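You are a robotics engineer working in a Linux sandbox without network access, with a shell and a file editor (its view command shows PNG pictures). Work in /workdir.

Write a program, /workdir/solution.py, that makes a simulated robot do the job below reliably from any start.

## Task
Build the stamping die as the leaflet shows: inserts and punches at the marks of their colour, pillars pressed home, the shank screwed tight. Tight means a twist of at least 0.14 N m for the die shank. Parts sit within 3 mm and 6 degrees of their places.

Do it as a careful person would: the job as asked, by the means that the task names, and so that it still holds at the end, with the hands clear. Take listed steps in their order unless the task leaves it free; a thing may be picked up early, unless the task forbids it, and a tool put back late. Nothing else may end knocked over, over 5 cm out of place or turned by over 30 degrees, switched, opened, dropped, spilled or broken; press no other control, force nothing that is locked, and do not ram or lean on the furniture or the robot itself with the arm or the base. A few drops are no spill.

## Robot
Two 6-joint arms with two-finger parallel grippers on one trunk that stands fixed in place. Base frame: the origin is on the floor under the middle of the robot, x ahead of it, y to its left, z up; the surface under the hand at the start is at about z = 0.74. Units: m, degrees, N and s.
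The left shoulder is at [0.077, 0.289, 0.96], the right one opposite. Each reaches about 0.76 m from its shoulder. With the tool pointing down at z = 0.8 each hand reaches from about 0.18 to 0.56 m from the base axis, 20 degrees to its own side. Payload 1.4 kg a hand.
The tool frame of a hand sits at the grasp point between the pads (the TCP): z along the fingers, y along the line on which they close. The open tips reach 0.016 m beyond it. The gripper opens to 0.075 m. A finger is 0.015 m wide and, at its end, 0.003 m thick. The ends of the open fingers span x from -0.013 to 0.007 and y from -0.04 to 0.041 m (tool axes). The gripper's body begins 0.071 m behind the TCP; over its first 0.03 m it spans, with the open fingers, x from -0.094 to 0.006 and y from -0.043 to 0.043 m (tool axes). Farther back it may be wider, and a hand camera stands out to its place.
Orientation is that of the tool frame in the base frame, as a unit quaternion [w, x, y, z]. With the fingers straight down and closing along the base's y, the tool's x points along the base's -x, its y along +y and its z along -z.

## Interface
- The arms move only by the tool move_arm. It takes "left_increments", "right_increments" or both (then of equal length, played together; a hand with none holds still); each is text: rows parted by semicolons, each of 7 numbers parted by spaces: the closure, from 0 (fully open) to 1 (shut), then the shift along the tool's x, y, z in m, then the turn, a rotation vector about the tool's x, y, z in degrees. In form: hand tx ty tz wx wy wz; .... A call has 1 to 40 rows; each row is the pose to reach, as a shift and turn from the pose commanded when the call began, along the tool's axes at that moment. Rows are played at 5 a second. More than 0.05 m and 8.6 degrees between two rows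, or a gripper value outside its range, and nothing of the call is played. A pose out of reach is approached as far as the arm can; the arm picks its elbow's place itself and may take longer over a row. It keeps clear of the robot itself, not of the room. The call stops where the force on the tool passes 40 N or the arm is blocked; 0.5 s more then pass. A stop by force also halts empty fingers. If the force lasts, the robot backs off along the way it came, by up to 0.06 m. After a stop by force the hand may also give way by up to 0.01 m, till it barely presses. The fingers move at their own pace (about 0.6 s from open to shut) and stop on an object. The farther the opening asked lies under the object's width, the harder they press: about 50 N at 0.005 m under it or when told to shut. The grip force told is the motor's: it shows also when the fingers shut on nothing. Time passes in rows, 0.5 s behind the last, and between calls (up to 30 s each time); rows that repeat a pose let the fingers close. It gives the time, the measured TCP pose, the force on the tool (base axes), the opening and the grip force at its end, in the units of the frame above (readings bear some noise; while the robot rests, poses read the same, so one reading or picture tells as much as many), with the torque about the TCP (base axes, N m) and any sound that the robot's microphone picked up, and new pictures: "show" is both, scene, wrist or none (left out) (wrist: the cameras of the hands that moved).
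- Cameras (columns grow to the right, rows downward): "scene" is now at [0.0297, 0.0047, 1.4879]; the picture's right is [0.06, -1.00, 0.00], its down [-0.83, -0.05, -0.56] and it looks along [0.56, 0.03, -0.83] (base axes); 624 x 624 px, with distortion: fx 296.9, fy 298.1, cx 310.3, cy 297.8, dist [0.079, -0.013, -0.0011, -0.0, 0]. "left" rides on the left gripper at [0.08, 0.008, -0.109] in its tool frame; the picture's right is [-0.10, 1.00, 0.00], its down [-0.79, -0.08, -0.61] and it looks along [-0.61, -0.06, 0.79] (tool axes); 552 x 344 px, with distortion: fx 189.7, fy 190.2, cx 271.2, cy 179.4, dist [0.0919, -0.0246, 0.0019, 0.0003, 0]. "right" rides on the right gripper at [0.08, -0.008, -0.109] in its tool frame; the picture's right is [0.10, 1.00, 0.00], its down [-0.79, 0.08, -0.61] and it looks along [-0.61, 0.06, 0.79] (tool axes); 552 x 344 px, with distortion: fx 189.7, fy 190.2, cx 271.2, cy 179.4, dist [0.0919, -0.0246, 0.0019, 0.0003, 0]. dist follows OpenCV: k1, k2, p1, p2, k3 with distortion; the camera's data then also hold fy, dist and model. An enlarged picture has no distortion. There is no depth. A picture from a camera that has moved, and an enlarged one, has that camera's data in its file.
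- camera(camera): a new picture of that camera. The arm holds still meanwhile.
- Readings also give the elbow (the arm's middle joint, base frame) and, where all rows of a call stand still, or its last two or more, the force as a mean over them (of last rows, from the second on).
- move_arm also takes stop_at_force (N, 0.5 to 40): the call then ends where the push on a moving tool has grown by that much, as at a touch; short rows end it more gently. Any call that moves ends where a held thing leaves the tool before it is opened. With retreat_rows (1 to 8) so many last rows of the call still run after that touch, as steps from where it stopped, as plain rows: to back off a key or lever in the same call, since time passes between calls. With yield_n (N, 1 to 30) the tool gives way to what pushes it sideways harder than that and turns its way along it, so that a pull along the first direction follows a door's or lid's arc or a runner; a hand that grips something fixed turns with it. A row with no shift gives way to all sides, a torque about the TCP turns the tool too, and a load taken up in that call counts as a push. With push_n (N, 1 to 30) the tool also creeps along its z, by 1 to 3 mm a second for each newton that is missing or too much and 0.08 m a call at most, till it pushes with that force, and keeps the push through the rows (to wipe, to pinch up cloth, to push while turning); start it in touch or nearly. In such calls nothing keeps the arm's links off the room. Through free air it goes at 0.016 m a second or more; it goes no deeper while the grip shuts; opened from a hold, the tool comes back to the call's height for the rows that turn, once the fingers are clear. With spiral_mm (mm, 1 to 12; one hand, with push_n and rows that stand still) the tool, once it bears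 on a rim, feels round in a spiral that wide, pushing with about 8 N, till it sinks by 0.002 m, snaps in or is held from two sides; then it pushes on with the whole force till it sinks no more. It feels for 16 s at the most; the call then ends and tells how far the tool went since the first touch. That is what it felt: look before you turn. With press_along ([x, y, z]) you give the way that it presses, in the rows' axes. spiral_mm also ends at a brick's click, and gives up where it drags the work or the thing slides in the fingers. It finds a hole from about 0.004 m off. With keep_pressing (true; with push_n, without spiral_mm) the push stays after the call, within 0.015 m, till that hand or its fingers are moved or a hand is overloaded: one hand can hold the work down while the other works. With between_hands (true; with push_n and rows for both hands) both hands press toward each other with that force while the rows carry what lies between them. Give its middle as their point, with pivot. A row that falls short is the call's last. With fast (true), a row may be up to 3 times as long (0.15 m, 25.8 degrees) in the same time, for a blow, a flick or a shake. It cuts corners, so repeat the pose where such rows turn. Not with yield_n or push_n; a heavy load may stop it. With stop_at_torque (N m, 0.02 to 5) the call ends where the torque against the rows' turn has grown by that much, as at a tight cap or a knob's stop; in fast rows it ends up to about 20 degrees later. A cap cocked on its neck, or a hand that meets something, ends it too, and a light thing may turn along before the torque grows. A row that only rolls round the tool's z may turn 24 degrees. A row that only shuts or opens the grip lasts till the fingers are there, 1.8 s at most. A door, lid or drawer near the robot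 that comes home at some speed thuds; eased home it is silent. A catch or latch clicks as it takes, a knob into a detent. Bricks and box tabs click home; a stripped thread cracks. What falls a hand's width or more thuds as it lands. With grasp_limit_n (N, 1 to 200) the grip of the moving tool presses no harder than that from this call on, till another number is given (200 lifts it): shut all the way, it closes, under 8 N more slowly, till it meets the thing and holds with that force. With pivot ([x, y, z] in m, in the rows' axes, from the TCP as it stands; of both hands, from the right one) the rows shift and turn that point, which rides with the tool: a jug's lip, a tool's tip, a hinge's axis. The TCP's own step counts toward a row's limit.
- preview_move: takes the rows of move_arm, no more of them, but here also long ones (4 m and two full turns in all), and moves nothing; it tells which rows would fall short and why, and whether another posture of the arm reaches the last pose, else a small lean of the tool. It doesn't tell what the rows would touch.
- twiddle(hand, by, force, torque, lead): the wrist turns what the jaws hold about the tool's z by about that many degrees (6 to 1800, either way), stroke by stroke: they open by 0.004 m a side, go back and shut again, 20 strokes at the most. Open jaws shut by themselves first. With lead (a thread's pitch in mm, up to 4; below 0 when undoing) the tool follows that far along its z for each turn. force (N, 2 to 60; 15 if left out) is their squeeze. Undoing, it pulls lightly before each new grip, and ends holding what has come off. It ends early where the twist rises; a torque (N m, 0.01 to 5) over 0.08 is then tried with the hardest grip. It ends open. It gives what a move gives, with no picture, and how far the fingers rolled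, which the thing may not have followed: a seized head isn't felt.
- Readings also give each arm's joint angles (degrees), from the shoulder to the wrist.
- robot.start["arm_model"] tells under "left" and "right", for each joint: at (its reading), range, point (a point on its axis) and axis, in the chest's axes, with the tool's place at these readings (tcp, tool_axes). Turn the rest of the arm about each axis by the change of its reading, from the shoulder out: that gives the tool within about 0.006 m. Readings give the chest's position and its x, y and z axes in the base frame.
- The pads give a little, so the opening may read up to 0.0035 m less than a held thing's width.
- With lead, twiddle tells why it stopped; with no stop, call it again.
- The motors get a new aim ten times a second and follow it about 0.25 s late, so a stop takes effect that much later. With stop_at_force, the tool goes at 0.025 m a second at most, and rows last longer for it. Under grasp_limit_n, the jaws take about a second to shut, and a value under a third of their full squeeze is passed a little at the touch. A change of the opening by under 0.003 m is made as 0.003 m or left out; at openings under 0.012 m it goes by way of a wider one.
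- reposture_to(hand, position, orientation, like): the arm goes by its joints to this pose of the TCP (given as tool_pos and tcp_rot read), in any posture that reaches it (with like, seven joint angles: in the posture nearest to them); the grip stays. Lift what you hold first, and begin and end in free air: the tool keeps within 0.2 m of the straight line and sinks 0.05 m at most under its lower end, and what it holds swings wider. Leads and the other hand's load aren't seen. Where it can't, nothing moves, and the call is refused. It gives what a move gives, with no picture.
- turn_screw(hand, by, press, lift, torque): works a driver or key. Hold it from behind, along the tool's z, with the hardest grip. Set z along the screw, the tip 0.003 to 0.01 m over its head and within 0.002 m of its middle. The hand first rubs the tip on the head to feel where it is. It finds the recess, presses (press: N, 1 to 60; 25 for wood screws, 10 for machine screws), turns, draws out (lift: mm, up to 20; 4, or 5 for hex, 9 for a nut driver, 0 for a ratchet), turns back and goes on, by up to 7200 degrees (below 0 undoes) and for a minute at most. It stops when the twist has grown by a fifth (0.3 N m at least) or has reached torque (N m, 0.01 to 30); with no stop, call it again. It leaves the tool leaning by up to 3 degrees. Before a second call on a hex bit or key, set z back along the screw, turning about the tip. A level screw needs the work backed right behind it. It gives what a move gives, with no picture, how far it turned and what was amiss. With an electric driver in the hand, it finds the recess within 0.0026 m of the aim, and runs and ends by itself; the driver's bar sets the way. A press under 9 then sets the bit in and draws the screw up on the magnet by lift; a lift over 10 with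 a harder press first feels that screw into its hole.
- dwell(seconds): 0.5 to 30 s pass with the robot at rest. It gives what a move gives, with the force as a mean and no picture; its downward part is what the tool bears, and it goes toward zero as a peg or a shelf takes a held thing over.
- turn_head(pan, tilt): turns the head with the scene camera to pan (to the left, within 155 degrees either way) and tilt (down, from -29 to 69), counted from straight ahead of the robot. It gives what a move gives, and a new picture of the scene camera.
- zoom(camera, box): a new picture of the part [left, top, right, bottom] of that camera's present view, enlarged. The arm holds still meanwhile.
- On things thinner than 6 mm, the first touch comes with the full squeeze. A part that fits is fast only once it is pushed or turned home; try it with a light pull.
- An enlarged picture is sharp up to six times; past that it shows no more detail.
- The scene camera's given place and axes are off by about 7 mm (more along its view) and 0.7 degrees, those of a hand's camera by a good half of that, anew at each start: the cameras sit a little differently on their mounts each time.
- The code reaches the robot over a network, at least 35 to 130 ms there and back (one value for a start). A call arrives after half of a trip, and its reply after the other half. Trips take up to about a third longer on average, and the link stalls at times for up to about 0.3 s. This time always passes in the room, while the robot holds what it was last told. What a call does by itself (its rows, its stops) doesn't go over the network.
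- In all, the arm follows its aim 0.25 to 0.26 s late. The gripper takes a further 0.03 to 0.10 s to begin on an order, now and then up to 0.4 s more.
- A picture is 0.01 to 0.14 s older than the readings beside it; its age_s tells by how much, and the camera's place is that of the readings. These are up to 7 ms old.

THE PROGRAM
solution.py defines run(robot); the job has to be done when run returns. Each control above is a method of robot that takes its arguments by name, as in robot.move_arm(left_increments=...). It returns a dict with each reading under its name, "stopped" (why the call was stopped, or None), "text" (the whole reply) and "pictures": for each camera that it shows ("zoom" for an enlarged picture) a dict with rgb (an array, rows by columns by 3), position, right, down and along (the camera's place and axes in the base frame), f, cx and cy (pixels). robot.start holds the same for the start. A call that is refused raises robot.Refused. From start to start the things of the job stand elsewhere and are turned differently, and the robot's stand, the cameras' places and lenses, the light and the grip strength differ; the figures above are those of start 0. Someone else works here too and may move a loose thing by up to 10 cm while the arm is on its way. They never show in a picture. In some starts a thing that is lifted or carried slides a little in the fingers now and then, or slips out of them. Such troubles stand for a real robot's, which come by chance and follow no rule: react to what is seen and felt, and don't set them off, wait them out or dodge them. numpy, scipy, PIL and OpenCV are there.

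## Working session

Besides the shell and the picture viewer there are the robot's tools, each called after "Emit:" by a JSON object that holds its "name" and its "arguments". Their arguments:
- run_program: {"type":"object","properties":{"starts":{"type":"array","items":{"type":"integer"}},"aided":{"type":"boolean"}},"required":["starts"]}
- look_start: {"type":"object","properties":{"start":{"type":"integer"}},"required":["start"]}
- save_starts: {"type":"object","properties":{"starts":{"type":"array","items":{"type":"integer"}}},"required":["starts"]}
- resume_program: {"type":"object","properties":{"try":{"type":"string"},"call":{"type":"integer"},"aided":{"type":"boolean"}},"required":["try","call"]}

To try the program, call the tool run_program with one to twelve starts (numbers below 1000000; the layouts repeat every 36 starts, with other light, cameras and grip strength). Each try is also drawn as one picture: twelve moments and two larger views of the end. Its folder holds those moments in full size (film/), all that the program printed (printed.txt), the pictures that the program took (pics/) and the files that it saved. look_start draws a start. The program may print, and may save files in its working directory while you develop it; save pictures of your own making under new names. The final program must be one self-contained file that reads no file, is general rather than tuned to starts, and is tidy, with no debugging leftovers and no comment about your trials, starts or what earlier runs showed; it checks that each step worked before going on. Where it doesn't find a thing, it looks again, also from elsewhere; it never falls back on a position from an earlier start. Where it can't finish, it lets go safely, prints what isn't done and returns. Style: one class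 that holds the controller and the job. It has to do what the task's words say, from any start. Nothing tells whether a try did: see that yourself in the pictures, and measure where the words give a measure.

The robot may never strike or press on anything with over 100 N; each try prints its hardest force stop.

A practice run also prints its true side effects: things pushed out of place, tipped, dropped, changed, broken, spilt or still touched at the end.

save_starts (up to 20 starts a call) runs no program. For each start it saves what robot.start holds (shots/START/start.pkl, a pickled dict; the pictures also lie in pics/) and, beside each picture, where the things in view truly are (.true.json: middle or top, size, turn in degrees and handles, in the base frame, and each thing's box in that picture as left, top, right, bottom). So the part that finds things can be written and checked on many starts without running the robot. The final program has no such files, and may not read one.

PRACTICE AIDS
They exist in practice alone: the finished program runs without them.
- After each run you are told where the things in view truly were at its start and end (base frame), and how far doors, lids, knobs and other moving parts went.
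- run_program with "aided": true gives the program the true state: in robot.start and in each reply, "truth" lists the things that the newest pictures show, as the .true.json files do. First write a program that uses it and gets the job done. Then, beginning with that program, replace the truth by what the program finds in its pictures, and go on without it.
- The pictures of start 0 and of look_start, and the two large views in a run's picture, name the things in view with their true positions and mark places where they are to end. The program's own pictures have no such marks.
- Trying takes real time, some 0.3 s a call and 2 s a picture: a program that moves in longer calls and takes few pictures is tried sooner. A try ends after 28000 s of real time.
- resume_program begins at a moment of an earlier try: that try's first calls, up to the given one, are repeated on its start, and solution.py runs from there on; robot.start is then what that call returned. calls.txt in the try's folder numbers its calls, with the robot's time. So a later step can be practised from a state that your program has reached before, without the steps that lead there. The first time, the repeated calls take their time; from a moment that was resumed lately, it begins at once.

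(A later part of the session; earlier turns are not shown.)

```bash
cd /workdir; cat src/e_look.py
```

```text
    # ---- looking

    def camera(self, name, source):
        """The true pose of a camera, from its given pose or from the joints of its arm."""
        return source @ self.scene_error if name == "scene" else self.tool(name, source) @ self.arms[name].eye

    def look(self, camera, points, margin=0):
        """An enlarged view that takes in the points and a margin round them."""
        lens = self.lenses[camera]
        local = carry(inv(self.camera(camera, self.scene_pose if camera == "scene" else self.joints(camera))), points)
        local = np.vstack([local + [margin, margin, 0], local - [margin, margin, 0]])
        flat = local[:, :2] / np.maximum(local[:, 2:], 20)
        bend = 1 + lens["dist"][0] * np.minimum((flat**2).sum(1, keepdims=True), 1.5)
        size = np.array(lens["size"])
        pixels = np.clip(lens["f"] * flat * bend + [lens["cx"], lens["cy"]], 0, size)
        half = size / 2 * np.clip((np.ptp(pixels, axis=0) / size).max() * 1.1, 1 / 6, 1)
        middle = np.clip((pixels.min(0) + pixels.max(0)) / 2, half, size - half)
        box = [int(value) for value in np.r_[middle - half, middle + half].round()]
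        picture = self.robot.zoom(camera=camera, box=box)["pictures"]["zoom"]
        if camera == "scene":
            source = camera_pose(picture)
            own = [TRUNK] + [(PALM, self.tool(hand)) for hand in self.arms]
        else:
            source = inverse(camera, camera_pose(picture) @ inv(self.arms[camera].mount))
            own = [(shape, self.tool(camera, source)) for shape in (fingers(self.width(camera)), Record(solids=PALM.solids[:1]))]
        return make_view(picture["rgb"], self.camera(camera, source), picture["f"], (picture["cx"], picture["cy"]),
                         camera=camera, source=source, own=own)

    def panorama(self):
        """One sharp view of the bench, pieced together from enlarged scene pictures."""
        tiles = [self.look("scene", outline(560, 470, 0, TABLE, (460, y))) for y in (-340, 120, 580)]
        whole = Record(**vars(tiles[1]))
        whole.focal, whole.centre = 850.0, np.zeros(2)
        border = project(whole, outline(640, 1420, 0, TABLE, (480, 120)))
        whole.centre = -border.min(0)
        size = tuple(int(value) for value in np.ptp(border, axis=0))
        rgb = np.zeros((*size[::-1], 3), np.uint8)
        for tile in tiles[::2] + tiles[1:2]:
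            zoom = whole.focal / tile.focal
            warp = np.c_[zoom * np.eye(2), whole.centre - zoom * tile.centre]
            cv2.warpAffine(tile.rgb, warp, size, rgb, cv2.INTER_LINEAR, cv2.BORDER_TRANSPARENT)
        return make_view(rgb, whole.pose, whole.focal, whole.centre, camera="scene", source=whole.source, own=whole.own)

    def detect(self, view, kind, others, low, high, spread=RESTING):
        """The best match for a thing that stands on the table between two corners, or None."""
        shape, others = SHAPES[kind], others + view.own
        maps = masked_maps(view, others)
        found = search(view, maps, shape, low, high, HEADINGS.get(kind, range(0, 180, 15)))
        matches = []
        for score, pose in found[:4]:
            if score > max(0.85 * found[0][0], 0.5):
                fit = align(view, [(shape, pose)], others, pose, spread)
                fit.pose = fit.move @ pose
                fit.merit = likeness(view, maps, shape, fit.pose) + fit.support
                matches.append(fit)
        return max([fit for fit in matches if fit.support > 0.35], key=lambda fit: fit.merit, default=None)

    def spot(self, view, part, reach, spread=RESTING):
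        """The match for a part near where it is thought to be, turned as little as its symmetry allows."""
        place = part.pose[:2, 3]
        fit = self.detect(view, part.kind, self.obstacles(part), place - reach, place + reach, spread)
        if fit is None or fit.merit < 1.15:
            return None
        if abs((heading(fit.pose) - heading(part.pose) + 180) % 360 - 180) > 90 and part.kind != "shoe":
            fit.pose = fit.pose @ at(yaw=180)
            fit.information = fit.information * np.outer(*[[-1, -1, 1, -1, -1, 1]] * 2)
        return fit

    def locate(self, view, parts, low=BENCH[0], high=BENCH[1]):
        """Searches the view for those of the parts whose place is unknown, the clearest matches first."""
        for least in (1.35, 1.15):
            for part in parts:
                if part.pose is None:
                    fit = self.detect(view, part.kind, self.obstacles(), low, high, SCENE_SPREAD)
                    if fit and fit.merit > least:
                        part.pose = grounded(fit.pose, view)

    def viewpoint(self, hand, point, bearing, tilt, distance):
        """A tool pose from which the hand's camera looks at the point."""
        reach = point - SHOULDERS[hand]
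        pose = pointing(np.degrees(np.arctan2(reach[1], reach[0])) + bearing, tilt)
        return at(*(point - carry(pose @ self.arms[hand].eye, [distance * unit(np.array([0, -0.35, 1]))])[0])) @ pose

    def visit(self, hand, point, wanted):
        """Brings the hand's camera as near as it can to the wanted bearing, tilt and distance from the point."""
        options = np.array(list(itertools.product(range(-90, 91, 15), range(-40, 41, 10), range(190, 400, 30))))
        points, obstacles = self.hand_skin(hand), self.obstacles()
        for option in options[np.argsort(norm((options - wanted) / [30, 15, 50], axis=1))]:
            pose = self.viewpoint(hand, point, *option)
            joints = self.joints_for(hand, pose)
            if slack(joints) > 5 and self.room(hand, joints, points, obstacles, TABLE + 40) > 22:
                self.travel(hand, pose)
                return True
        return False

    # ---- learning the errors of arms and cameras

    def learn_eye(self, hand):
        """Finds the hand's camera relative to the fingers that it sees."""
        arm, bodies = self.arms[hand], [(fingers(self.width(hand)), self.tool(hand))]
        view = self.look(hand, carry(self.tool(hand), outline(40, 110, 0, 0)))
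        fit = align(view, bodies, [], view.pose, (4, 4, 4, 0.4, 0.4, 0.4))
        if fit.support > 0.5:
            arm.eye = inv(self.tool(hand)) @ inv(fit.move) @ self.tool(hand) @ arm.eye
        return fit.support > 0.5

    def note(self, view, part, fit):
        if fit is None:
            return
        covariance = inv(fit.information + 1e-3 * np.eye(6)) + np.diag(np.square([0.7, 0.7, 0.7, 0.2, 0.2, 0.2]))
        self.sightings.append(Record(camera=view.camera, source=view.source, part=self.parts.index(part),
                                     seen=inv(view.pose) @ fit.pose, weight=np.linalg.cholesky(inv(covariance)).T))

    def adjust(self):
        """Fits the errors of joints, tools and scene camera, and the sighted parts' places, to all sightings."""
        sighted = sorted({sighting.part for sighting in self.sightings})
        spread = np.r_[ARM_SPREAD, ARM_SPREAD, 5, 5, 8, 0.6, 0.6, 0.6]
        places = {index: self.parts[index].pose for index in sighted}

        def misfit(values):
            for (hand, arm), (base, joints, tip) in zip(self.arms.items(), values[:36].reshape(2, 3, 6)):
                arm.base = at(*SHOULDERS[hand]) @ motion(base + BASE_LEAN) @ at(*-SHOULDERS[hand])
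                arm.offsets, arm.tip = joints, motion(tip)
            self.scene_error = motion(values[36:42])
            for index, (x, y, yaw) in zip(sighted, values[42:].reshape(-1, 3)):
                self.parts[index].pose = places[index] @ at(x, y, yaw=yaw)
            return np.concatenate([values[:42] / spread] + [
                sighting.weight @ vector_of(inv(self.camera(sighting.camera, sighting.source) @ sighting.seen)
                                            @ self.parts[sighting.part].pose) for sighting in self.sightings])

        misfit(least_squares(misfit, np.zeros(42 + 3 * len(sighted)), loss="soft_l1", f_scale=2, ftol=1e-4).x)

    def calibrate(self, overview):
        """Looks at the shoe and at things to the sides with each hand from several sides."""
        self.note(overview, self.shoe, self.spot(overview, self.shoe, 15, SCENE_SPREAD))
        loose = [part for part in self.parts if part.kind in LOOSE and part.pose is not None]
        for hand, shoulder in SHOULDERS.items():
            self.use(hand)
            plan = [(self.shoe, 0, 0), (self.shoe, -60, 10), (self.shoe, 60, -10)]
            for place, tilt in (((480, 0), 25), ((250, shoulder[1] / 2), 0)):
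                part = min(loose, key=lambda part: norm(part.pose[:2, 3] - shoulder[:2] - place) - 3 * HANDLING[part.kind].width)
                self.note(overview, part, self.spot(overview, part, 15, SCENE_SPREAD))
                plan.append((part, 0, tilt))
            knows_eye, seen = False, 0
            for part, bearing, tilt in plan:
                if self.visit(hand, part.pose[:3, 3], (bearing, tilt, 220 if seen else 280)):
                    knows_eye = knows_eye or self.learn_eye(hand)
                    view = self.look(hand, corners_of([body(part)]), 20 if seen else 45)
                    fit = self.spot(view, part, 20 if seen else 60, (4, 4, 5, 1, 1, 3) if seen else (6, 6, 12, 3, 3, 4))
                    if fit:
                        self.note(view, part, fit)
                        self.adjust()
                        seen += 1
            if seen < 2 or not knows_eye:
                raise Trouble(f"the {hand} arm could not be calibrated")

    # ---- taking stock

    def read_rack(self, view):
        """Tells which part stands at which place of the rack."""
        places = self.rack.pose @ at(np.array(RACK_PLACES, float))
        scores = np.array([[likeness(view, view.colours, SHAPES[kind], place @ at(z=RACKED[kind])) if kind != "pillar" else 0.4
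                            for place in places] for kind in ("pillar", *RACKED)])
        kinds = ("pillar", *RACKED)
        for row, column in zip(*linear_sum_assignment(scores, maximize=True)):
            self.parts.append(Part(kinds[row], places[column] @ at(z=RACKED[kinds[row]]), "racked"))

    def read_marks(self, view):
        """Tells the station of each colour from the marks on the shoe."""
        patches = carry(self.shoe.pose @ at(np.array(STATIONS, float), MARK_ROW, 24), outline(8, 3, 0))
        shares = [read_maps(view.colours, COLOURS.index(colour), project(view, patches)).mean(1) for colour in MARKS]
        rows, columns = linear_sum_assignment(shares, maximize=True)
        self.stations = {MARKS[row]: STATIONS[column] for row, column in zip(rows, columns)}
        return np.array(shares)[rows, columns].min()

    def map_mat(self, view):
        """Maps how far each place on the bench is from the mat's edge and from what is fixed on it."""
        axes = [np.arange(low, high, GRID) for low, high in zip(*BENCH)]
        pixels = project(view, np.stack(np.meshgrid(*axes, [TABLE], indexing="ij"), -1)[:, :, 0])
        movable = cover(view, [body(part) for part in self.parts if part.kind in HANDLING and part.state == "loose"
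                               and part.pose is not None], 10)
        mat = read_maps(((view.colours[0] > 0.5) | movable)[None], 0, pixels) & inside(view, pixels)
        mat = cv2.medianBlur(mat.astype(np.uint8), 3)
        _, regions, sizes, _ = cv2.connectedComponentsWithStats(mat, connectivity=4)
        mat = np.pad(regions[1:-1, 1:-1] == 1 + sizes[1:, cv2.CC_STAT_AREA].argmax(), 1)
        self.mat = GRID * cv2.distanceTransform(mat.astype(np.uint8), cv2.DIST_L2, 3)

    def inland(self, points):
        return read_maps(self.mat[None], 0, ((points[..., :2] - BENCH[0]) / GRID)[..., ::-1]).min(-1)

    def take_stock(self, view):
        """Finds anew all loose things whose place the view shows."""
        loose = [part for part in self.parts if part.state == "loose"]
        for part in loose:
            if part.pose is not None and not hidden(corners_of([body(part)]), view.pose[:3, 3], view.own, 0).any():
                part.pose = None
        self.locate(view, loose)

    def survey(self):
        """Finds everything on the bench, and calibrates on the way."""
        self.use(None)
        self.turn_head(0)
        view = self.panorama()
        self.take_stock(view)
        if self.shoe.pose is None or self.rack.pose is None:
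            raise Trouble("the shoe or the rack is not to be seen")
        self.read_rack(view)
        self.calibrate(view)
        self.use(None)
        view = self.panorama()
        self.parts = [part for part in self.parts if part.state != "racked"]
        self.take_stock(view)
        self.read_rack(view)
        self.read_marks(view)
        self.map_mat(view)
        self.rack.state = self.parts[0].state = "fixed"

    def turn_head(self, pan):
        self.reading = self.robot.turn_head(pan=pan, tilt=55)
        self.scene_pose = camera_pose(self.reading["pictures"]["scene"])
```

```bash
cd /workdir; cat src/f_handle.py src/g_job.py
```

```text
    # ---- planning grips

    def handiest(self, hand, stops, opening, obstacles, needed):
        """Of several series of tool poses the easiest that keeps clear: its cost and its index."""
        joints = self.joints_for(hand, stops)
        costs, points = strain(joints).max(1), self.hand_skin(hand, opening)
        best = np.inf, None
        for index in np.argsort(costs):
            if costs[index] >= best[0]:
                break
            room = self.room(hand, joints[index], points, obstacles, TABLE - 12)
            if room > needed:
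                best = min(best, (costs[index] + max(1 - room / (4 * needed), 0), index), key=lambda option: option[0])
        return best

    def plan(self, part, target, rise, tilts, skews=(0,)):
        """The easiest way to take a part to a target that is approached from rise above it, or None."""
        how, obstacles, plans = HANDLING[part.kind], self.obstacles(part), []
        lift = 45 if part.state == "racked" else 12
        for hand, tilt, skew in itertools.product(self.arms, tilts, skews):
            poses = grips(part.kind, tilt, skew)
            takes, leaves = part.pose @ poses, target @ poses
            takes = np.stack([takes, takes @ at(z=-20), takes @ at(z=-APPROACH), at(z=lift) @ takes], 1)
            leaves = np.stack([leaves, at(z=rise / 2) @ leaves, at(z=rise) @ leaves], 1)
            bound = sum(strain(self.joints_for(hand, stops)).max(1).min() for stops in (takes, leaves))
            plans.append(Record(hand=hand, takes=takes, leaves=leaves, poses=poses, cost=(tilt / 35) ** 2, bound=bound))
        best = None
        for plan in sorted(plans, key=lambda plan: plan.cost + plan.bound):
            if plan.cost + plan.bound >= (best.cost if best else np.inf):
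                break
            cost, leave = self.handiest(plan.hand, plan.leaves, how.width, obstacles, 0.5)
            for margin in (9, 5):
                plan.opening = min(how.width + 2 * margin, OPEN)
                more, take = self.handiest(plan.hand, plan.takes, plan.opening, obstacles, 2.5)
                if take is not None:
                    break
            plan.cost += cost + more + (9 - margin) / 4
            if plan.cost < (best.cost if best else np.inf):
                best, plan.grip = plan, plan.poses[take]
                plan.turn = at(yaw=how.turns[leave] - how.turns[take])
        return best

    # ---- taking hold

    def find_closely(self, hand, part):
        """The part's pose as the hand's camera sees it, or None if it is not about where it was."""
        view = self.look(hand, corners_of([body(part)]), 18)
        if part.state == "racked":
            fit = align(view, [body(part)], self.obstacles(part) + view.own, part.pose @ at(z=HANDLING[part.kind].height),
                        (3.5, 3.5, 1.5, 0.5, 0.5, 1))
            return fit.move @ part.pose if fit.support > 0.35 else None
        fit = self.spot(view, part, 22)
        if fit and len(HANDLING[part.kind].turns) > 2:
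            return fit.pose @ at(yaw=heading(part.pose) - heading(fit.pose))
        return fit and fit.pose

    def settle(self, hand, goal, within, point=(0, 0, 0)):
        """Repeats a move until a point of the tool is that near its goal, sideways."""
        for _ in range(3):
            miss = self.miss(hand, goal, point)
            if norm(miss * [1, 1, 0.5]) < within:
                break
            self.glide(hand, goal)

    def grasp(self, part, plan):
        """Closes the fingers on the part."""
        hand, arm, how = plan.hand, self.arms[plan.hand], HANDLING[part.kind]
        self.use(hand)
        arm.opening = OPEN
        self.travel(hand, part.pose @ plan.grip @ at(z=-APPROACH))
        seen = self.find_closely(hand, part)
        if seen is None or np.abs(vector_of(inv(part.pose) @ seen)).max() > 10:
            part.pose = part.pose if seen is None else seen
            raise Trouble(f"the {part.kind} is not where it was")
        part.pose = seen
        goal = seen @ plan.grip
        arm.opening = plan.opening
        self.glide(hand, goal @ at(z=-how.depth - 6), 10)
        self.glide(hand, goal, 6)
        self.settle(hand, goal, 1.3)
        off = vector_of(inv(goal) @ self.tool(hand)) * [1, 0, 1, 0, 1, 0]
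        self.set_opening(hand, 0)
        if not -5.5 < self.width(hand) - how.width < 3:
            raise Trouble(f"the fingers missed the {part.kind}")
        arm.held, arm.grip = part, inv(plan.grip @ motion(off))

    def lift(self, hand):
        arm = self.arms[hand]
        part, start = arm.held, self.tool(hand)
        rise = 45 if part.state == "racked" else 12
        part.state = "held"
        self.glide(hand, at(z=rise) @ start, 6, HANDLING[part.kind].weight * UP)

    def see_grip(self, hand, view):
        """Measures how the held part sits between the fingers."""
        arm, tool = self.arms[hand], self.tool(hand, view.source)
        fit = align(view, [(SHAPES[arm.held.kind], tool @ arm.grip)], view.own, tool @ at(z=10), (2, 0.7, 2, 0.5, 1.5, 0.5))
        if fit.support < 0.35:
            raise Trouble(f"the {arm.held.kind} is not seen in the fingers")
        arm.grip = inv(tool) @ fit.move @ tool @ arm.grip

    def release(self, hand, rise):
        """Lets go of the part where it is and draws the hand up."""
        arm = self.arms[hand]
        self.lean(hand, np.zeros(3))
        part, pose = arm.held, self.tool(hand)
        part.pose, part.state, arm.held = pose @ arm.grip, "loose", None
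        self.set_opening(hand, HANDLING[part.kind].width + SLACK)
        self.glide(hand, at(z=rise) @ pose, 9)

    def lean(self, hand, force):
        """Changes the force on what the tool touches, staying where it is."""
        rows = int(norm(force - self.arms[hand].force) / 3) + 1
        self.follow(hand, np.tile(self.joints(hand), (rows, 1)), force, False)

    # ---- moving things about the bench

    def free_places(self, part, reserved):
        """Poses where the part would stand clear of everything, handy ones first."""
        hand = min(self.arms, key=lambda hand: norm(part.pose[:3, 3] - SHOULDERS[hand]))
        spots = np.stack(np.meshgrid(*[np.arange(low, high, 20) for low, high in zip(*BENCH)]), -1).reshape(-1, 2)
        reach = spots - SHOULDERS[hand][:2]
        costs = np.abs(norm(reach, axis=1) - 400) + 0.25 * (norm(spots - part.pose[:2, 3], axis=1))
        points, obstacles = skin(SHAPES[part.kind], 10), self.obstacles(part) + reserved
        for index in np.argsort(costs)[:900]:
            for turn in (0, 45, -45):
                pose = at(*spots[index], TABLE, yaw=np.degrees(np.arctan2(*reach[index, ::-1])) + turn)
                cloud = carry(pose, points)
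                if self.inland(cloud) > 20 and clearance(cloud, obstacles, 35) >= 28:
                    yield pose
                    break

    def set_aside(self, part, reserved=(), suits=lambda pose: True):
        """Stands a part on a free place of the bench."""
        for target in itertools.islice(self.free_places(part, list(reserved)), 60):
            plan = self.plan(part, target, 25, range(-30, 51, 5), HANDLING[part.kind].skews)
            if plan and suits(target):
                break
        else:
            raise Trouble(f"the {part.kind} cannot be reached or set down")
        hand, arm = plan.hand, self.arms[plan.hand]
        self.grasp(part, plan)
        self.lift(hand)
        self.travel(hand, at(z=25) @ target @ plan.turn @ inv(arm.grip))
        self.see_grip(hand, self.look(hand, carry(self.tool(hand) @ arm.grip, skin(SHAPES[part.kind], 20)), 8))
        goal = target @ plan.turn @ inv(arm.grip)
        self.glide(hand, at(z=-3) @ goal, 5, -1.0 * UP, False)
        self.release(hand, 25)
        part.pose = at(*part.pose[:2, 3], TABLE, yaw=heading(part.pose))

    def shoe_way(self):
        """Where both hands reach the shoe well, with the ground swept on the way and what stands on it."""
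        start = self.shoe.pose
        spots = np.vstack([start[:2, 3], list(itertools.product(range(260, 420, 10), range(-130, 130, 10)))])
        left, right = (norm(spots - shoulder[:2], axis=1) for shoulder in SHOULDERS.values())
        costs = sum(np.maximum(excess, 0) ** 2 for excess in ((right - 415) / 15, (left - 440) / 30, (295 - spots[:, 0]) / 20))
        costs += norm(spots - start[:2, 3], axis=1) / 150 + 0.5 * (np.arange(len(spots)) > 0)
        foot = carry(start, outline(196, 92, 0))
        others = {part: carry(part.pose, skin(SHAPES[part.kind], 10)) for part in self.parts
                  if part is not self.shoe and part.pose is not None}
        best = Record(cost=np.inf)
        for index in np.argsort(costs):
            if costs[index] >= best.cost:
                break
            target = at(*(spots[index] - start[:2, 3])) @ start
            end = carry(target, outline(196, 92, 0))
            swept = solid(np.vstack([ring + z * UP for ring in (foot, end) for z in (0, 150)])), at()
            berth = block(196, 92, 0, 0, 150), target
            blocking = [part for part, cloud in others.items() if clearance(cloud, [swept], 14) < 14
                        or clearance(cloud, [berth], 60) < (22 if part.state == "loose" else 55)]
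            cost = costs[index] + 1.2 * len(blocking)
            if cost < best.cost and all(part.state == "loose" for part in blocking) and self.inland(end) > 5:
                best = Record(cost=cost, target=target, blocking=blocking, swept=swept)
        if best.cost == np.inf:
            raise Trouble("there is no room for the shoe within reach")
        return best

    def bring_shoe(self):
        """Slides the shoe, which is too heavy to lift, to where both hands reach it."""
        way = self.shoe_way()
        shift = (way.target - self.shoe.pose)[:3, 3]
        if norm(shift) < 8:
            return
        for part in way.blocking:
            self.set_aside(part, [way.swept])
        plan = self.plan(self.shoe, way.target, 25, range(-10, 26, 5))
        if plan is None:
            raise Trouble("the shoe is out of reach")
        hand, plan.opening = plan.hand, 2 * SLOTS[1] - 3.5
        self.grasp(self.shoe, plan)
        start, drag = self.tool(hand), 5 * unit(shift) + 6 * UP
        self.lean(hand, drag)
        self.glide(hand, at(*shift) @ start, 7, free=False)
        self.release(hand, 40)

    # ---- fitting parts to the die

    def assembly(self):
        return [self.shoe] + [part for part in self.parts if part.state == "fitted"]

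    def place_die(self, pose):
        level = at(*pose[:2, 3], TABLE, yaw=heading(pose))
        for part in self.assembly():
            part.pose = level @ part.seat

    def see_die(self, view, others, spread=(2.5, 2.5, 2.5, 0.6, 0.6, 0.5)):
        """The shoe's pose as the view shows it, from a match of the shoe and all that is on it."""
        fit = align(view, [body(part) for part in self.assembly()], others + view.own, self.shoe.pose @ at(z=40), spread)
        if fit.support < 0.35:
            raise Trouble("the die is not seen where it was")
        seen = fit.move @ self.shoe.pose
        self.place_die(seen)
        return seen

    def look_at_die(self, hand, part_body):
        return self.look(hand, np.vstack([corners_of([part_body]), carry(self.shoe.pose, outline(170, 80, 0, 24))]), 4)

    def sight_seat(self, hand, seat):
        """Holds the part over its seat, a plate beside it, and looks at both; gives the tool's pose at the seat."""
        arm = self.arms[hand]
        shape, how = SHAPES[arm.held.kind], HANDLING[arm.held.kind]
        sides = np.array([-72, 72] if how.width > 50 else [0])
        poses = at(z=how.rise) @ self.shoe.pose @ seat @ at(y=sides) @ inv(arm.grip)
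        self.travel(hand, poses[strain(self.joints_for(hand, poses)).argmin()])
        view = self.look_at_die(hand, (shape, self.tool(hand) @ arm.grip))
        self.see_grip(hand, view)
        return self.see_die(view, [(shape, self.tool(hand, view.source) @ arm.grip)]) @ seat @ inv(arm.grip)

    def wiggle(self, hand, goal, radius):
        """Feels round the goal in a widening circle while bearing down."""
        turns = np.arange(1, 17) * np.pi / 4
        radii = radius * np.interp(turns, [0, 5, 11, turns[-1]], [0.4, 1, 1, 0])
        poses = at(radii * np.cos(turns), radii * np.sin(turns), 4 * radii / radius) @ goal @ at(yaw=0.3 * radii * np.sin(0.5 * turns))
        self.follow(hand, self.joints_for(hand, poses), free=False)

    def enter(self, hand, goal, height):
        """Takes the held part past a rim that it meets at that height above its goal; tells if it went in."""
        depth = min(height, 11)
        point, inner = self.arms[hand].grip[:3, 3], goal @ self.raised(hand, height - depth)
        self.glide(hand, inner, 4, free=False)
        for radius in (2.0, 3.0, 4.5):
            if self.miss(hand, inner, point)[2] < depth - 4:
                break
            self.wiggle(hand, inner, radius)
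        return self.miss(hand, inner, point)[2] < depth - 4

    def raised(self, hand, height):
        """The move of the tool that raises the held part along its own axis."""
        grip = self.arms[hand].grip
        return grip @ at(z=height) @ inv(grip)

    def lower(self, hand, goal):
        """Takes the held part down past all rims to its seat; tells if it got there."""
        arm = self.arms[hand]
        how, point = HANDLING[arm.held.kind], arm.grip[:3, 3]
        if norm(self.miss(hand, goal)[:2]) > 20:
            self.glide(hand, goal @ self.raised(hand, how.rise))
        for gap in (8, 3):
            above = goal @ self.raised(hand, how.rims[0] - how.seat + gap)
            self.glide(hand, above, 9)
        self.settle(hand, above, 0.9, point)
        for rim in how.rims:
            if rim != how.rims[0]:
                self.glide(hand, goal @ self.raised(hand, rim - how.seat + 2), 7, free=False)
            if not self.enter(hand, goal, rim - how.seat):
                return False
        self.glide(hand, goal, 7, free=False)
        return True

    def mount(self, part, seat, plan):
        """Carries the part to its seat and lets it go there."""
        hand, how = plan.hand, HANDLING[part.kind]
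        self.grasp(part, plan)
        self.lift(hand)
        part.seat = seat @ plan.turn
        for _ in range(3):
            goal = self.sight_seat(hand, part.seat)
            if self.lower(hand, goal):
                break
            self.glide(hand, goal @ self.raised(hand, how.rise))
        else:
            raise Trouble(f"the {part.kind} does not go in")
        self.lean(hand, -how.push * UP)
        self.release(hand, min(how.rise, 45))
        part.pose = self.shoe.pose @ part.seat

    def inspect(self, hand, part):
        """How far the part stands above its seat, or None if it is not seen there."""
        self.set_opening(hand, OPEN)
        view = self.look_at_die(hand, body(part))
        shoe = self.see_die(view, [body(part)])
        part.pose, pose = self.shoe.pose @ part.seat, shoe @ part.seat
        others = [(SHAPES[other.kind], shoe @ other.seat) for other in self.assembly()]
        fit = align(view, [(SHAPES[part.kind], pose)], others + view.own, pose, (0.5, 0.5, 3, 0.4, 0.4, 0.4))
        return (fit.move @ pose - pose)[2, 3] if fit.support > 0.35 else None

    def fit_part(self, kind, x, y):
        how = HANDLING[kind]
        seat = at(x, y, how.seat)
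        spares = [part for part in self.parts if part.kind == kind and part.state in ("loose", "racked") and part.pose is not None]
        part = min(spares, key=lambda part: norm(part.pose[:3, 3] - self.shoe.pose[:3, 3]))
        plan = self.plan(part, self.shoe.pose @ seat, how.rise, how.tilts)
        if plan is None:
            self.set_aside(part, suits=lambda pose: self.plan(Part(kind, pose), self.shoe.pose @ seat, how.rise, how.tilts))
            plan = self.plan(part, self.shoe.pose @ seat, how.rise, how.tilts)
        self.mount(part, seat, plan)
        self.inspect(plan.hand, part)
        part.state = "fitted"

    def steps(self):
        """The leaflet's steps: each part's kind and its place on the shoe."""
        def pair(kind):
            return [(kind, x, 0) for x in POSTS]

        def marked(kind):
            return [(f"{colour} {kind}", x, 0) for colour, x in self.stations.items()]

        return [*marked("insert"), *[("guide", 0, y) for y in SLOTS], *pair("pillar"), ("stripper", 0, 0), *pair("spring"),
                *pair("bush"), ("holder", 0, 0), *marked("punch"), ("top plate", 0, 0), ("shank", 0, 0)]
```

```bash
cd /workdir; cat dev/harness.py dev/cfg.py dev/lib.py dev/tt dev/trace.py dev/vf.py; cat solution.py
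```

```text
"""dev wrapper: logs replies and fits, pickles the state at checkpoints, resumes from one."""
import sys,os,pickle,time,traceback,importlib
sys.path.insert(0,'/workdir/dev')
import lib
from lib import *
class Spy:
    def __init__(s,robot,n=0): s._r=robot; s.start=robot.start; s.Refused=robot.Refused; s.n=n; s.log=[]
    def __getattr__(s,name):
        f=getattr(s._r,name)
        def call(**k):
            s.n+=1; r=f(**k)
            d={a:b for a,b in r.items() if a not in('pictures','truth')}; d.update(n=s.n,call=name,args=k,aims={h:a.aim.copy() for h,a in G.b.arms.items()})
            s.log.append(d)
            if r.get('truth'):
                for t in (r['truth']['things'] if isinstance(r['truth'],dict) else r['truth']): G.truth.setdefault(t['name'],[]); G.truth[t['name']]=[u for u in G.truth[t['name']] if u['n']==s.n]+[dict(t,n=s.n)]
            X=[l for l in r['text'].split('\n') if not l.startswith(('left_','right_','time','chest','head','left joints','right joints'))]
            if X and name not in('zoom','turn_head'): tr('TEXT',name,' | '.join(X)[:400])
            return r
        return call
class G: fits=[]; views=[]; b=None; truth={}
_align=lib.align
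def align(view,bodies,others,pivot,spread):
    r=_align(view,bodies,others,pivot,spread)
    if not hasattr(view,'no'):
        view.no=len(G.views); G.views.append(dict(jpg=cv2.imencode('.jpg',view.rgb[:,:,::-1],[1,97])[1],focal=view.focal,centre=view.centre,camera=view.camera,source=view.source,call=G.b.robot.n))
    G.fits.append(dict(view=view.no,pose=view.pose.copy(),bodies=bodies,others=others,pivot=pivot,spread=spread,move=r.move,support=r.support,by=sys._getframe(1).f_code.co_name))
    return r
lib.align=align
def say(*a):
    print(f'[{G.b.robot.n} t{G.b.reading["time_s"]:.0f} f{len(G.fits)}]',*[np.round(x,2) if isinstance(x,(float,np.floating)) else x for x in a],flush=True)
lib.say=say
def checkpoint(b=None):
    b=G.b; pickle.dump({k:v for k,v in vars(b).items() if k!='robot'},open(f'state_{b.robot.n}.pkl','wb'))
lib.checkpoint=checkpoint
def truth(*names):
    sh=G.truth['die shoe'][-1]; S=at(*np.array(sh['centre'][:2])*1000,740,yaw=sh['yaw'])
    for k,T in G.truth.items():
        for t in T:
            if any(n in k for n in names): say('TRUE',k,'n',t['n'],carry(inv(S),[np.array(t['centre'])*1000])[0].round(1),'size',np.array(t['size'])*1000,'z',np.array(t['foot_top_z'])*1000-740,'yaw',t['yaw']-sh['yaw'],'tilt',t['tilt'],{a:b for a,b in t.items() if a not in('name','centre','size','yaw','tilt','foot_top_z','box','n')})
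lib.truth=truth
TR=None
def tr(*a):
    TR.write(f'[{G.b.robot.n} t{G.b.reading["time_s"]:.0f} f{len(G.fits)}] '+' '.join(str(np.round(x,2) if isinstance(x,(float,np.floating)) else x) for x in a)+'\n'); TR.flush()
def traced(name,fmt):
    if not hasattr(DieBuilder,name): return
    f=getattr(DieBuilder,name)
    def g(self,*a,**k):
        n=len(G.fits)
        try: r=f(self,*a,**k)
        except Trouble as e:
            if not hasattr(e,'told'): e.told=1; tr('!!',name,e)
            raise
        try:
            o=fmt(self,r,G.fits[n:],*a,**k)
            if o is not None: tr(name,*o)
        except Exception as e: tr(name,'fmt',repr(e))
        return r
    setattr(DieBuilder,name,g)
def fs(F): return [f"{vector_of(inv(f['pivot'])@f['move']@f['pivot']).round(1)} s{f['support']:.2f}" for f in F]
exec(open('/workdir/dev/trace.py').read())
def run(robot):
    global TR
    TR=open('trace.txt','w')
    cfg={}; exec(open('/workdir/dev/cfg.py').read(),vars(lib),cfg); t0=time.time()
    state=cfg.get('STATE')
    spy=Spy(robot,int(state.split('_')[-1][:-4]) if state else 0)
    if state:
        b=DieBuilder.__new__(DieBuilder); vars(b).update(pickle.load(open('/workdir/runs/'+state,'rb'))); b.robot=spy
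    else: b=DieBuilder(spy)
    G.b=b
    try: cfg['main'](b)
    except BaseException: traceback.print_exc(file=sys.stdout)
    finally:
        checkpoint(); pickle.dump(dict(log=spy.log,fits=G.fits,views=G.views),open('log.pkl','wb')); say('real',round(time.time()-t0),'cpu',round(time.process_time()))
def main(b):
    b.use(None); h='left'
    b.travel(h,at(340,250,860)@pointing(0,0)); rng=np.random.default_rng(1); out=[]
    pts=b.hand_skin(h)
    while len(out)<400:
        P=at(rng.uniform(140,290),rng.uniform(-50,560),rng.uniform(752,900))@pointing(rng.uniform(-180,180),rng.uniform(-35,50))
        j=b.joints_for(h,P)
        if slack(j)<2: continue
        rm=b.room(h,j,pts,[TRUNK],TABLE-30)
        if rm<-3: continue
        path=forward(h,np.linspace(b.arms[h].aim,j,7)[1:])
        st=vector_of(inv(forward(h,b.arms[h].aim))@path)*[1e-3,1e-3,1e-3,1,1,1]
        try: t=b.robot._r.preview_move(left_increments=';'.join('0 '+' '.join(f'{v:.5f}' for v in s) for s in st))['text']
        except Exception as e: t='EXC '+str(e)
        out.append((j,rm,t))
    pickle.dump(out,open('prev.pkl','wb'))
"""dev: load the src pieces into one namespace + drawing helpers"""
import glob,json,pickle,time,sys
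exec(compile(''.join(open(f).read() for f in sorted(glob.glob('/workdir/src/[a-z]_*.py'))),'/workdir/out/all.py','exec'))
open('/workdir/out/all.py','w').write(''.join(open(f).read() for f in sorted(glob.glob('/workdir/src/[a-z]_*.py'))))
np.set_printoptions(precision=2,suppress=True,linewidth=190)
def loadview(path,pose=None):
    p=json.load(open(path+'.json')); rgb=cv2.imread(path+'.png')[:,:,::-1].copy()
    T=np.eye(4); u,s,v=np.linalg.svd(np.array([p['right'],p['down'],p['along']]).T); T[:3,:3]=u@v; T[:3,3]=np.array(p['position'])*1000
    return make_view(rgb,T if pose is None else pose,p['f'],(p['cx'],p['cy']),raw=p,own=[])
def draw(view,bodies,others=(),im=None,col=(255,0,255),k=2):
    if im is None: im=cv2.resize(view.rgb,None,fx=k,fy=k,interpolation=cv2.INTER_CUBIC)
    try: e=visible_edges(view,bodies,list(others))
    except ValueError: return im
    for u,v in (project(view,e[:,:3])+.5)*k-.5: cv2.circle(im,(int(round(u*4)),int(round(v*4))),4,col,-1,cv2.LINE_AA,2)
    return im
def crop(im,view,bodies,k=2,m=25):
    P=np.vstack([project(view,carry(p,s.corners)) for sh,p in bodies for s in sh.solids])*k
    a=np.maximum(P.min(0)-m,0).astype(int); b=(P.max(0)+m).astype(int); return im[a[1]:b[1],a[0]:b[0]]
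def sheet(ims,cols,name='m',scale=1):
    h=max(i.shape[0] for i in ims); w=max(i.shape[1] for i in ims)
    M=np.zeros((h*((len(ims)+cols-1)//cols),w*cols,3),np.uint8)
    for k,i in enumerate(ims): M[k//cols*h:k//cols*h+i.shape[0],k%cols*w:k%cols*w+i.shape[1]]=i
    if scale!=1: M=cv2.resize(M,None,fx=scale,fy=scale,interpolation=cv2.INTER_AREA)
    cv2.imwrite(f'/workdir/out/{name}.png',np.ascontiguousarray(M[:,:,::-1]))
def label(im,t):
    im=np.ascontiguousarray(im); cv2.putText(im,t,(4,18),0,.55,(255,255,0),1,cv2.LINE_AA); return im
def rectify(view,P,w,h,res=10,step=5):
    xs=(np.arange(int(w*res))+.5)/res-w/2; ys=h/2-(np.arange(int(h*res))+.5)/res
    X,Y=np.meshgrid(xs,ys); uv=project(view,carry(P,np.stack([X,Y,X*0],-1).reshape(-1,3))).reshape(*X.shape,2).astype(np.float32)
    im=cv2.remap(view.rgb,uv,None,cv2.INTER_CUBIC)
    for x in range(-int(w/2//step)*step,int(w/2)+1,step):
        for y in range(-int(h/2//step)*step,int(h/2)+1,step):
            cv2.drawMarker(im,(int((x+w/2)*res),int((h/2-y)*res)),(255,0,255) if x*y==0 else (255,255,0),0,5)
    return im
#!/bin/bash
# trace of a run without the plain glides
d=$(ls -d /workdir/runs/$1* | head -1); grep -v "\(glide\|travel\) .*\] \( \|$\)\|lean \[0. 0. 0.\]" $d/trace.txt | sed 's/np.float64//g; s/  */ /g'; ls $d | grep state | tr '\n' ' '
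def _g(b,r,F,h,goal,pace=8,force=None,free=True): return (' ',b.miss(h,goal).round(1),'' if free else 'C',round(b.tool(h)[2,3]-740,1))
traced('glide',_g)
traced('wiggle',lambda b,r,F,h,g,rad:(rad,b.miss(h,g).round(1)))
traced('lean',lambda b,r,F,h,f:(f,b.tool(h)[:3,3].round(1),b.reading[h+'_contact_force']))
traced('plan',lambda b,r,F,p,*a,**k:r and (p.kind,r.hand,'cost',r.cost,'tilt',round(np.degrees(np.arccos(-r.grip[2,2]))),'open',r.opening))
traced('find_closely',lambda b,r,F,h,p:(p.kind,None if r is None else vector_of(inv(p.pose)@r).round(1),[round(f['support'],2) for f in F]))
traced('grasp',lambda b,r,F,p,pl:(p.kind,'w',b.width(pl.hand)))
traced('see_grip',lambda b,r,F,*a,**k:fs(F))
traced('travel',lambda b,r,F,h,g:(' ',b.miss(h,g).round(1),''))
traced('see_die',lambda b,r,F,*a,**k:fs(F))
traced('enter',lambda b,r,F,*a:(r,))
traced('inspect',lambda b,r,F,h,p:(p.kind,r,*fs(F[-1:])))
traced('shoe_way',lambda b,r,F:(b.shoe.pose[:2,3].round(),r.target[:2,3].round(),r.cost,[p.kind for p in r.blocking]))
for _n in('play','mount','set_aside'): traced(_n,lambda *a,**k:None)
"""vf.py RUN [fit numbers]: list or draw logged fits"""
from harness import *
def load(run): return pickle.load(open(glob.glob(f'/workdir/runs/{run}*')[0]+'/log.pkl','rb'))
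def getview(L,f):
    d=L['views'][f['view']]; return make_view(cv2.imdecode(d['jpg'],1)[:,:,::-1].copy(),f['pose'],d['focal'],d['centre'],camera=d['camera'],own=[],no=0)
def name(sh):
    for k,s in SHAPES.items():
        if len(s.solids)==len(sh.solids) and len(s.edges)==len(sh.edges) and all(a.corners.shape==b.corners.shape and np.allclose(a.corners,b.corners) for a,b in zip(s.solids,sh.solids)) and len(s.spots)==len(sh.spots) and all(np.array_equal(a,b) for a,b in zip(s.spots,sh.spots)): return k
    return '?'
if __name__=='__main__':
    L=load(sys.argv[1]); a=sys.argv[2:]
    if a and a[0]=='l':
        for i,f in list(enumerate(L['fits']))[int(a[1]):int(a[2])]:
            v=L['views'][f['view']]; print(i,'call',v['call'],v['camera'],f['by'],name(f['bodies'][0][0]),len(f['bodies']),round(f['support'],2),vector_of(inv(f['pivot'])@f['move']@f['pivot']))
    else:
        ims=[]; k=2 if len(a)<=4 else 1
        for t in a:
            f=L['fits'][int(t.rstrip('r'))]; v=getview(L,f); B=[(s,f['move']@p) for s,p in f['bodies']]
            im=cv2.resize(v.rgb,None,fx=k,fy=k,interpolation=cv2.INTER_CUBIC) if t.endswith('r') else draw(v,B,f['others'],k=k)
            if v.camera=='scene': im=crop(im,v,B,k,60)
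            ims.append(label(im,f"{t} {f['support']:.2f}"))
        sheet(ims,2 if k==2 else 3,scale=.75 if k==2 else 1)
import sys
sys.path.insert(0, '/workdir/dev')
import harness
def run(robot):
    harness.run(robot)
```

View /workdir/start0/pics/000_scene.png

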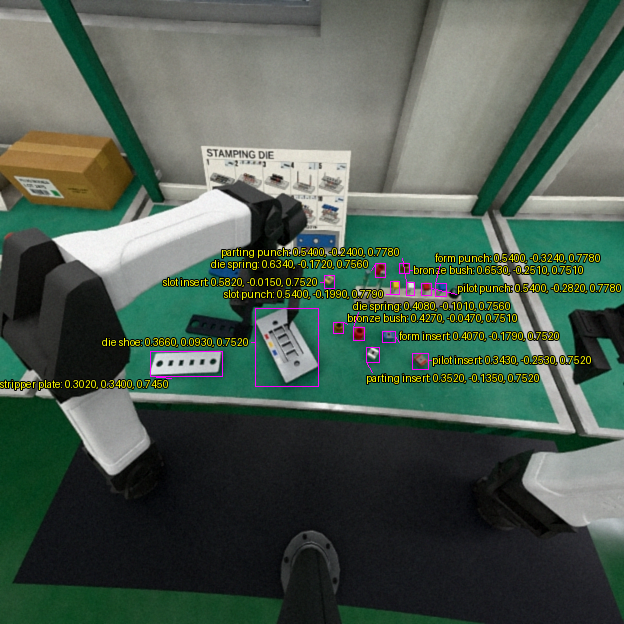

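```bash
cd /workdir; dev/tt 019 | grep -n -i "pillar\|snap\|lean" | cut -c1-220 | tail -20; echo; cat runs/026_start0/printed.txt | cut -c1-200 | tail -70; ls runs/026_start0
```

```text
5:[50 t143 f174] lean [-1.48 -4.77 6. ] [365.7 89.3 771.7] [2.5, 6.8, -5.9]
17:[75 t199 f231] lean [-0. -0. -4.] [373. 37.7 780.5] [2.9, 1.6, 7.3]
34:[114 t280 f244] lean [-0. -0. -4.] [349.6 22.3 782.5] [0.5, 1.1, 6.2]
45:[132 t303 f252] lean [-0. -0. -4.] [330.9 10.8 782.6] [1.1, 1.1, 6.3]
57:[151 t329 f260] lean [-0. -0. -4.] [305.4 -4.9 781.2] [-1.2, -2.4, 4.9]
75:[186 t397 f273] lean [-0. -0. -4.] [332.5 34.1 784.7] [1.4, -1.3, 3.3]
92:[220 t454 f286] lean [-0. -0. -4.] [355. -4.3 781.5] [1.9, 0.5, 3.9]
95:[225 t460 f288] plan pillar right cost 0.44 tilt 20 open 32
96:[230 t478 f289] find_closely pillar [-3.1 -0.9 -0.3 0. -0. 0. ] [(0.79)]
97:[235 t485 f289] grasp pillar w 13.0
103:[243 t497 f291] lean [ -0. -0. -28.] [393.7 50.7 838.6] [0.9, -0.3, 25.0]
105:[248 t504 f293] inspect pillar 1.52 [ 0. 0.1 1.5 -0.1 0. 0. ] s0.80
106:[248 t504 f293] plan pillar right cost 0.26 tilt 15 open 32
107:[250 t509 f294] find_closely pillar [ 0.3 -0.3 0.3 0.2 -0.3 -0. ] [(0.76)]
108:[255 t515 f294] grasp pillar w 13.0
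114:[265 t532 f296] lean [ -0. -0. -28.] [282.9 -19.6 840.4] [0.2, -0.3, 26.0]
116:[270 t539 f298] inspect pillar 0.92 [-0.1 0. 0.9 -0.1 0.4 0. ] s0.86

[617 t1226 f1] [340.14  19.   878.31] [341.72  16.   847.74]
[659 t1261 f1] [(-48, 0.06, -48.7), (-46, 0.04, -46.5), (-44, -0.01, -44.7), (-42, 0.03, -42.4), (-40, 0.03, -40.6), (-38, 0.04, -38.6), (-36, 0.06, -36.7), (-34, 0.06, -34.4), (-32, 0.06, -32.8), (-3
[659 t1261 f1] real 80 cpu 1
calls.txt
film
film.png
log.pkl
pics
printed.txt
solution.py
state_659.pkl
trace.txt
```

```bash
cd /workdir; dev/tt 021 | cut -c1-200 | head -90
```

```text
[270 t539 f0] plan stripper left cost 0.44 tilt 5 open 74
[276 t558 f2] find_closely stripper [-0.8 -2.4 -0.1 0. -0. -0.3] [(0.83), (0.83)]
[279 t562 f2] grasp stripper w 55.9
[282 t569 f3] see_grip [ 1.2 0.4 0.8 0.1 -0.1 -0.1] s0.81
[282 t569 f4] see_die [ 1.6 3. -0.6 -0.6 -0.2 0. ] s0.69
[288 t577 f4] glide [0.4 0.8 1.4] C 134.9
[288 t577 f4] enter True
[289 t580 f4] glide [-1. -0.2 3.8] C 56.3
[290 t581 f4] lean [-0. -0. -4.] [345. 15.3 794.9] [-0.6, -1.1, 4.7]
[295 t586 f5] see_die [-0.9 -1.3 0.4 0.1 0.2 0.1] s0.83
[295 t586 f6] inspect stripper 0.6 [ 0.2 0.2 0.6 -0. -0.1 -0.2] s0.71
[295 t586 f6] plan spring right cost 0.2 tilt 15 open 44
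[301 t608 f10] find_closely spring [ 1.5 1.3 -2.2 -0.2 -0.1 -0. ] [(0.89), (0.87), (0.89), (0.88)]
[304 t613 f10] grasp spring w 24.7
[307 t618 f11] see_grip [-1.1 -0.7 1. -0. 0.3 0. ] s0.76
[307 t618 f12] see_die [ 0.3 -2.4 0.2 0.4 -0.5 0.1] s0.86
[310 t622 f12] glide [0.8 0.5 0.8] C 150.4
[310 t622 f12] enter True
[311 t625 f12] glide [1.1 1.4 1.2] C 79.9
[312 t626 f12] lean [-0. -0. -2.] [396.7 52. 817.3] [0.0, 0.8, 4.4]
[317 t630 f13] see_die [-1.2 0.8 0.6 0.4 -0.5 -0.3] s0.83
[317 t630 f14] inspect spring -1.41 [-0. 0.5 -1.4 -0.2 -0.1 -0. ] s0.78
[317 t630 f14] plan spring right cost 1.37 tilt 25 open 44
[319 t635 f18] find_closely spring [ 0.6 0.5 -1.2 -0.1 -0.1 -0. ] [(0.81), (0.83), (0.83), (0.83)]
[322 t640 f18] grasp spring w 24.7
[326 t648 f19] see_grip [-0.1 -0.7 0.1 0.2 0.2 -0.1] s0.79
[326 t648 f20] see_die [-0.8 -0.5 -0.1 0.5 -0.2 0.1] s0.80
[329 t652 f20] glide [ 0.9 0.7 -0.1] C 149.4
[329 t652 f20] enter True
[330 t655 f20] glide [1.2 1.8 0.8] C 79.3
[331 t656 f20] lean [-0. -0. -2.] [286.2 -18.5 816.9] [0.4, 1.7, -1.0]
[336 t660 f21] see_die [-0.7 0.5 0.1 0.4 -0.1 -0.2] s0.82
[336 t660 f22] inspect spring -1.44 [ 0.1 0. -1.4 0.1 0.1 -0. ] s0.64
[336 t660 f22] plan bush left cost 0.13 tilt 10 open 39
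[342 t683 f26] find_closely bush [-1.5 -1. 1.7 0. -0.1 0. ] [(0.74), (0.72), (0.73), (0.74)]
[345 t688 f26] grasp bush w 19.7
[348 t693 f27] see_grip [-0.9 0.4 1.6 -0. 0.2 0. ] s0.61
[348 t693 f28] see_die [ 0.9 -1.5 -0.1 -0. -0. 0.6] s0.65
[354 t700 f28] glide [0.9 0.2 0.1] C 144.9
[354 t700 f28] enter True
[355 t702 f28] glide [-0.2 -1.7 1.1] C 106.9
[356 t702 f28] lean [-0. -0. -2.] [396.7 51.1 845.1] [1.6, -0.6, 3.7]
[361 t708 f29] see_die [ 1.3 0.6 0.3 0. 0. -0.2] s0.68
[361 t708 f30] inspect bush 0.11 [-0.1 -0.1 0.1 -0.1 0. 0. ] s0.73
[361 t708 f30] plan bush right cost 3.17 tilt 50 open 39
[361 t708 f30] plan bush right cost 0.02 tilt 5 open 39
[367 t728 f34] find_closely bush [-2.2 3.6 -0.2 0.1 -0. -0. ] [(0.83), (0.83), (0.84), (0.84)]
[370 t733 f34] grasp bush w 19.7
[374 t743 f35] see_grip [-1. -0.6 1.2 0. 0.1 -0. ] s0.79
[375 t745 f35] glide [-0.3 0.8 1.2] C 23.4
[378 t749 f35] plan bush right cost 0.02 tilt 5 open 39
[380 t754 f39] find_closely bush [ 1.1 -3.1 -0.7 -0.2 -0.2 0. ] [(0.78), (0.78), (0.78), (0.78)]
[383 t759 f39] grasp bush w 19.7
[386 t765 f40] see_grip [-0.3 -0.8 -0.7 0.3 -0.3 -0. ] s0.69
[386 t765 f41] see_die [ 0.1 -0.3 0.2 0.6 -0.3 -0. ] s0.76
[389 t768 f41] glide [0.6 0. 0.8] C 143.6
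[389 t768 f41] enter True
[390 t770 f41] glide [0.1 0.9 0.1] C 103.9
[391 t771 f41] lean [-0. -0. -2.] [285.6 -17.9 843.6] [2.6, 1.4, 2.4]
[396 t776 f42] see_die [-1. 1.3 -0.5 0.6 -0.2 -0.2] s0.78
[396 t776 f43] inspect bush -0.29 [-0.3 -0.4 -0.3 0. 0.1 0. ] s0.80
[396 t776 f43] plan holder left cost 0.18 tilt 0 open 74
[402 t796 f45] find_closely holder [-1.4 -2.4 -0.5 0. 0.2 -0.3] [(0.68), (0.68)]
[406 t801 f45] grasp holder w 55.9
[409 t807 f46] see_grip [ 0.1 0.5 0.2 -0.1 0.1 -0.1] s0.62
[409 t807 f47] see_die [ 1.4 -1.1 1. 0. -0. 0.2] s0.74
[416 t816 f47] glide [0.8 0.1 1.2] C 136.2
[416 t816 f47] enter True
[417 t817 f47] glide [-1.8 -0.3 1.3] C 121.3
[418 t818 f47] glide [-0.4 0.3 1.6] C 112.6
[418 t818 f47] enter True
[419 t820 f47] glide [ 1.4 -0.2 1. ] C 100.5
[420 t821 f47] lean [-0. -0. -4.] [344.2 14.7 838.9] [0.7, -1.6, 5.8]
[425 t826 f48] see_die [-2.5 -0.2 1.3 0.3 0. 0.1] s0.75
[425 t826 f49] inspect holder -0.8 [-0.1 -0.3 -0.8 0.1 -0. 0. ] s0.65
state_295.pkl state_317.pkl state_336.pkl state_361.pkl state_396.pkl state_425.pkl 
```

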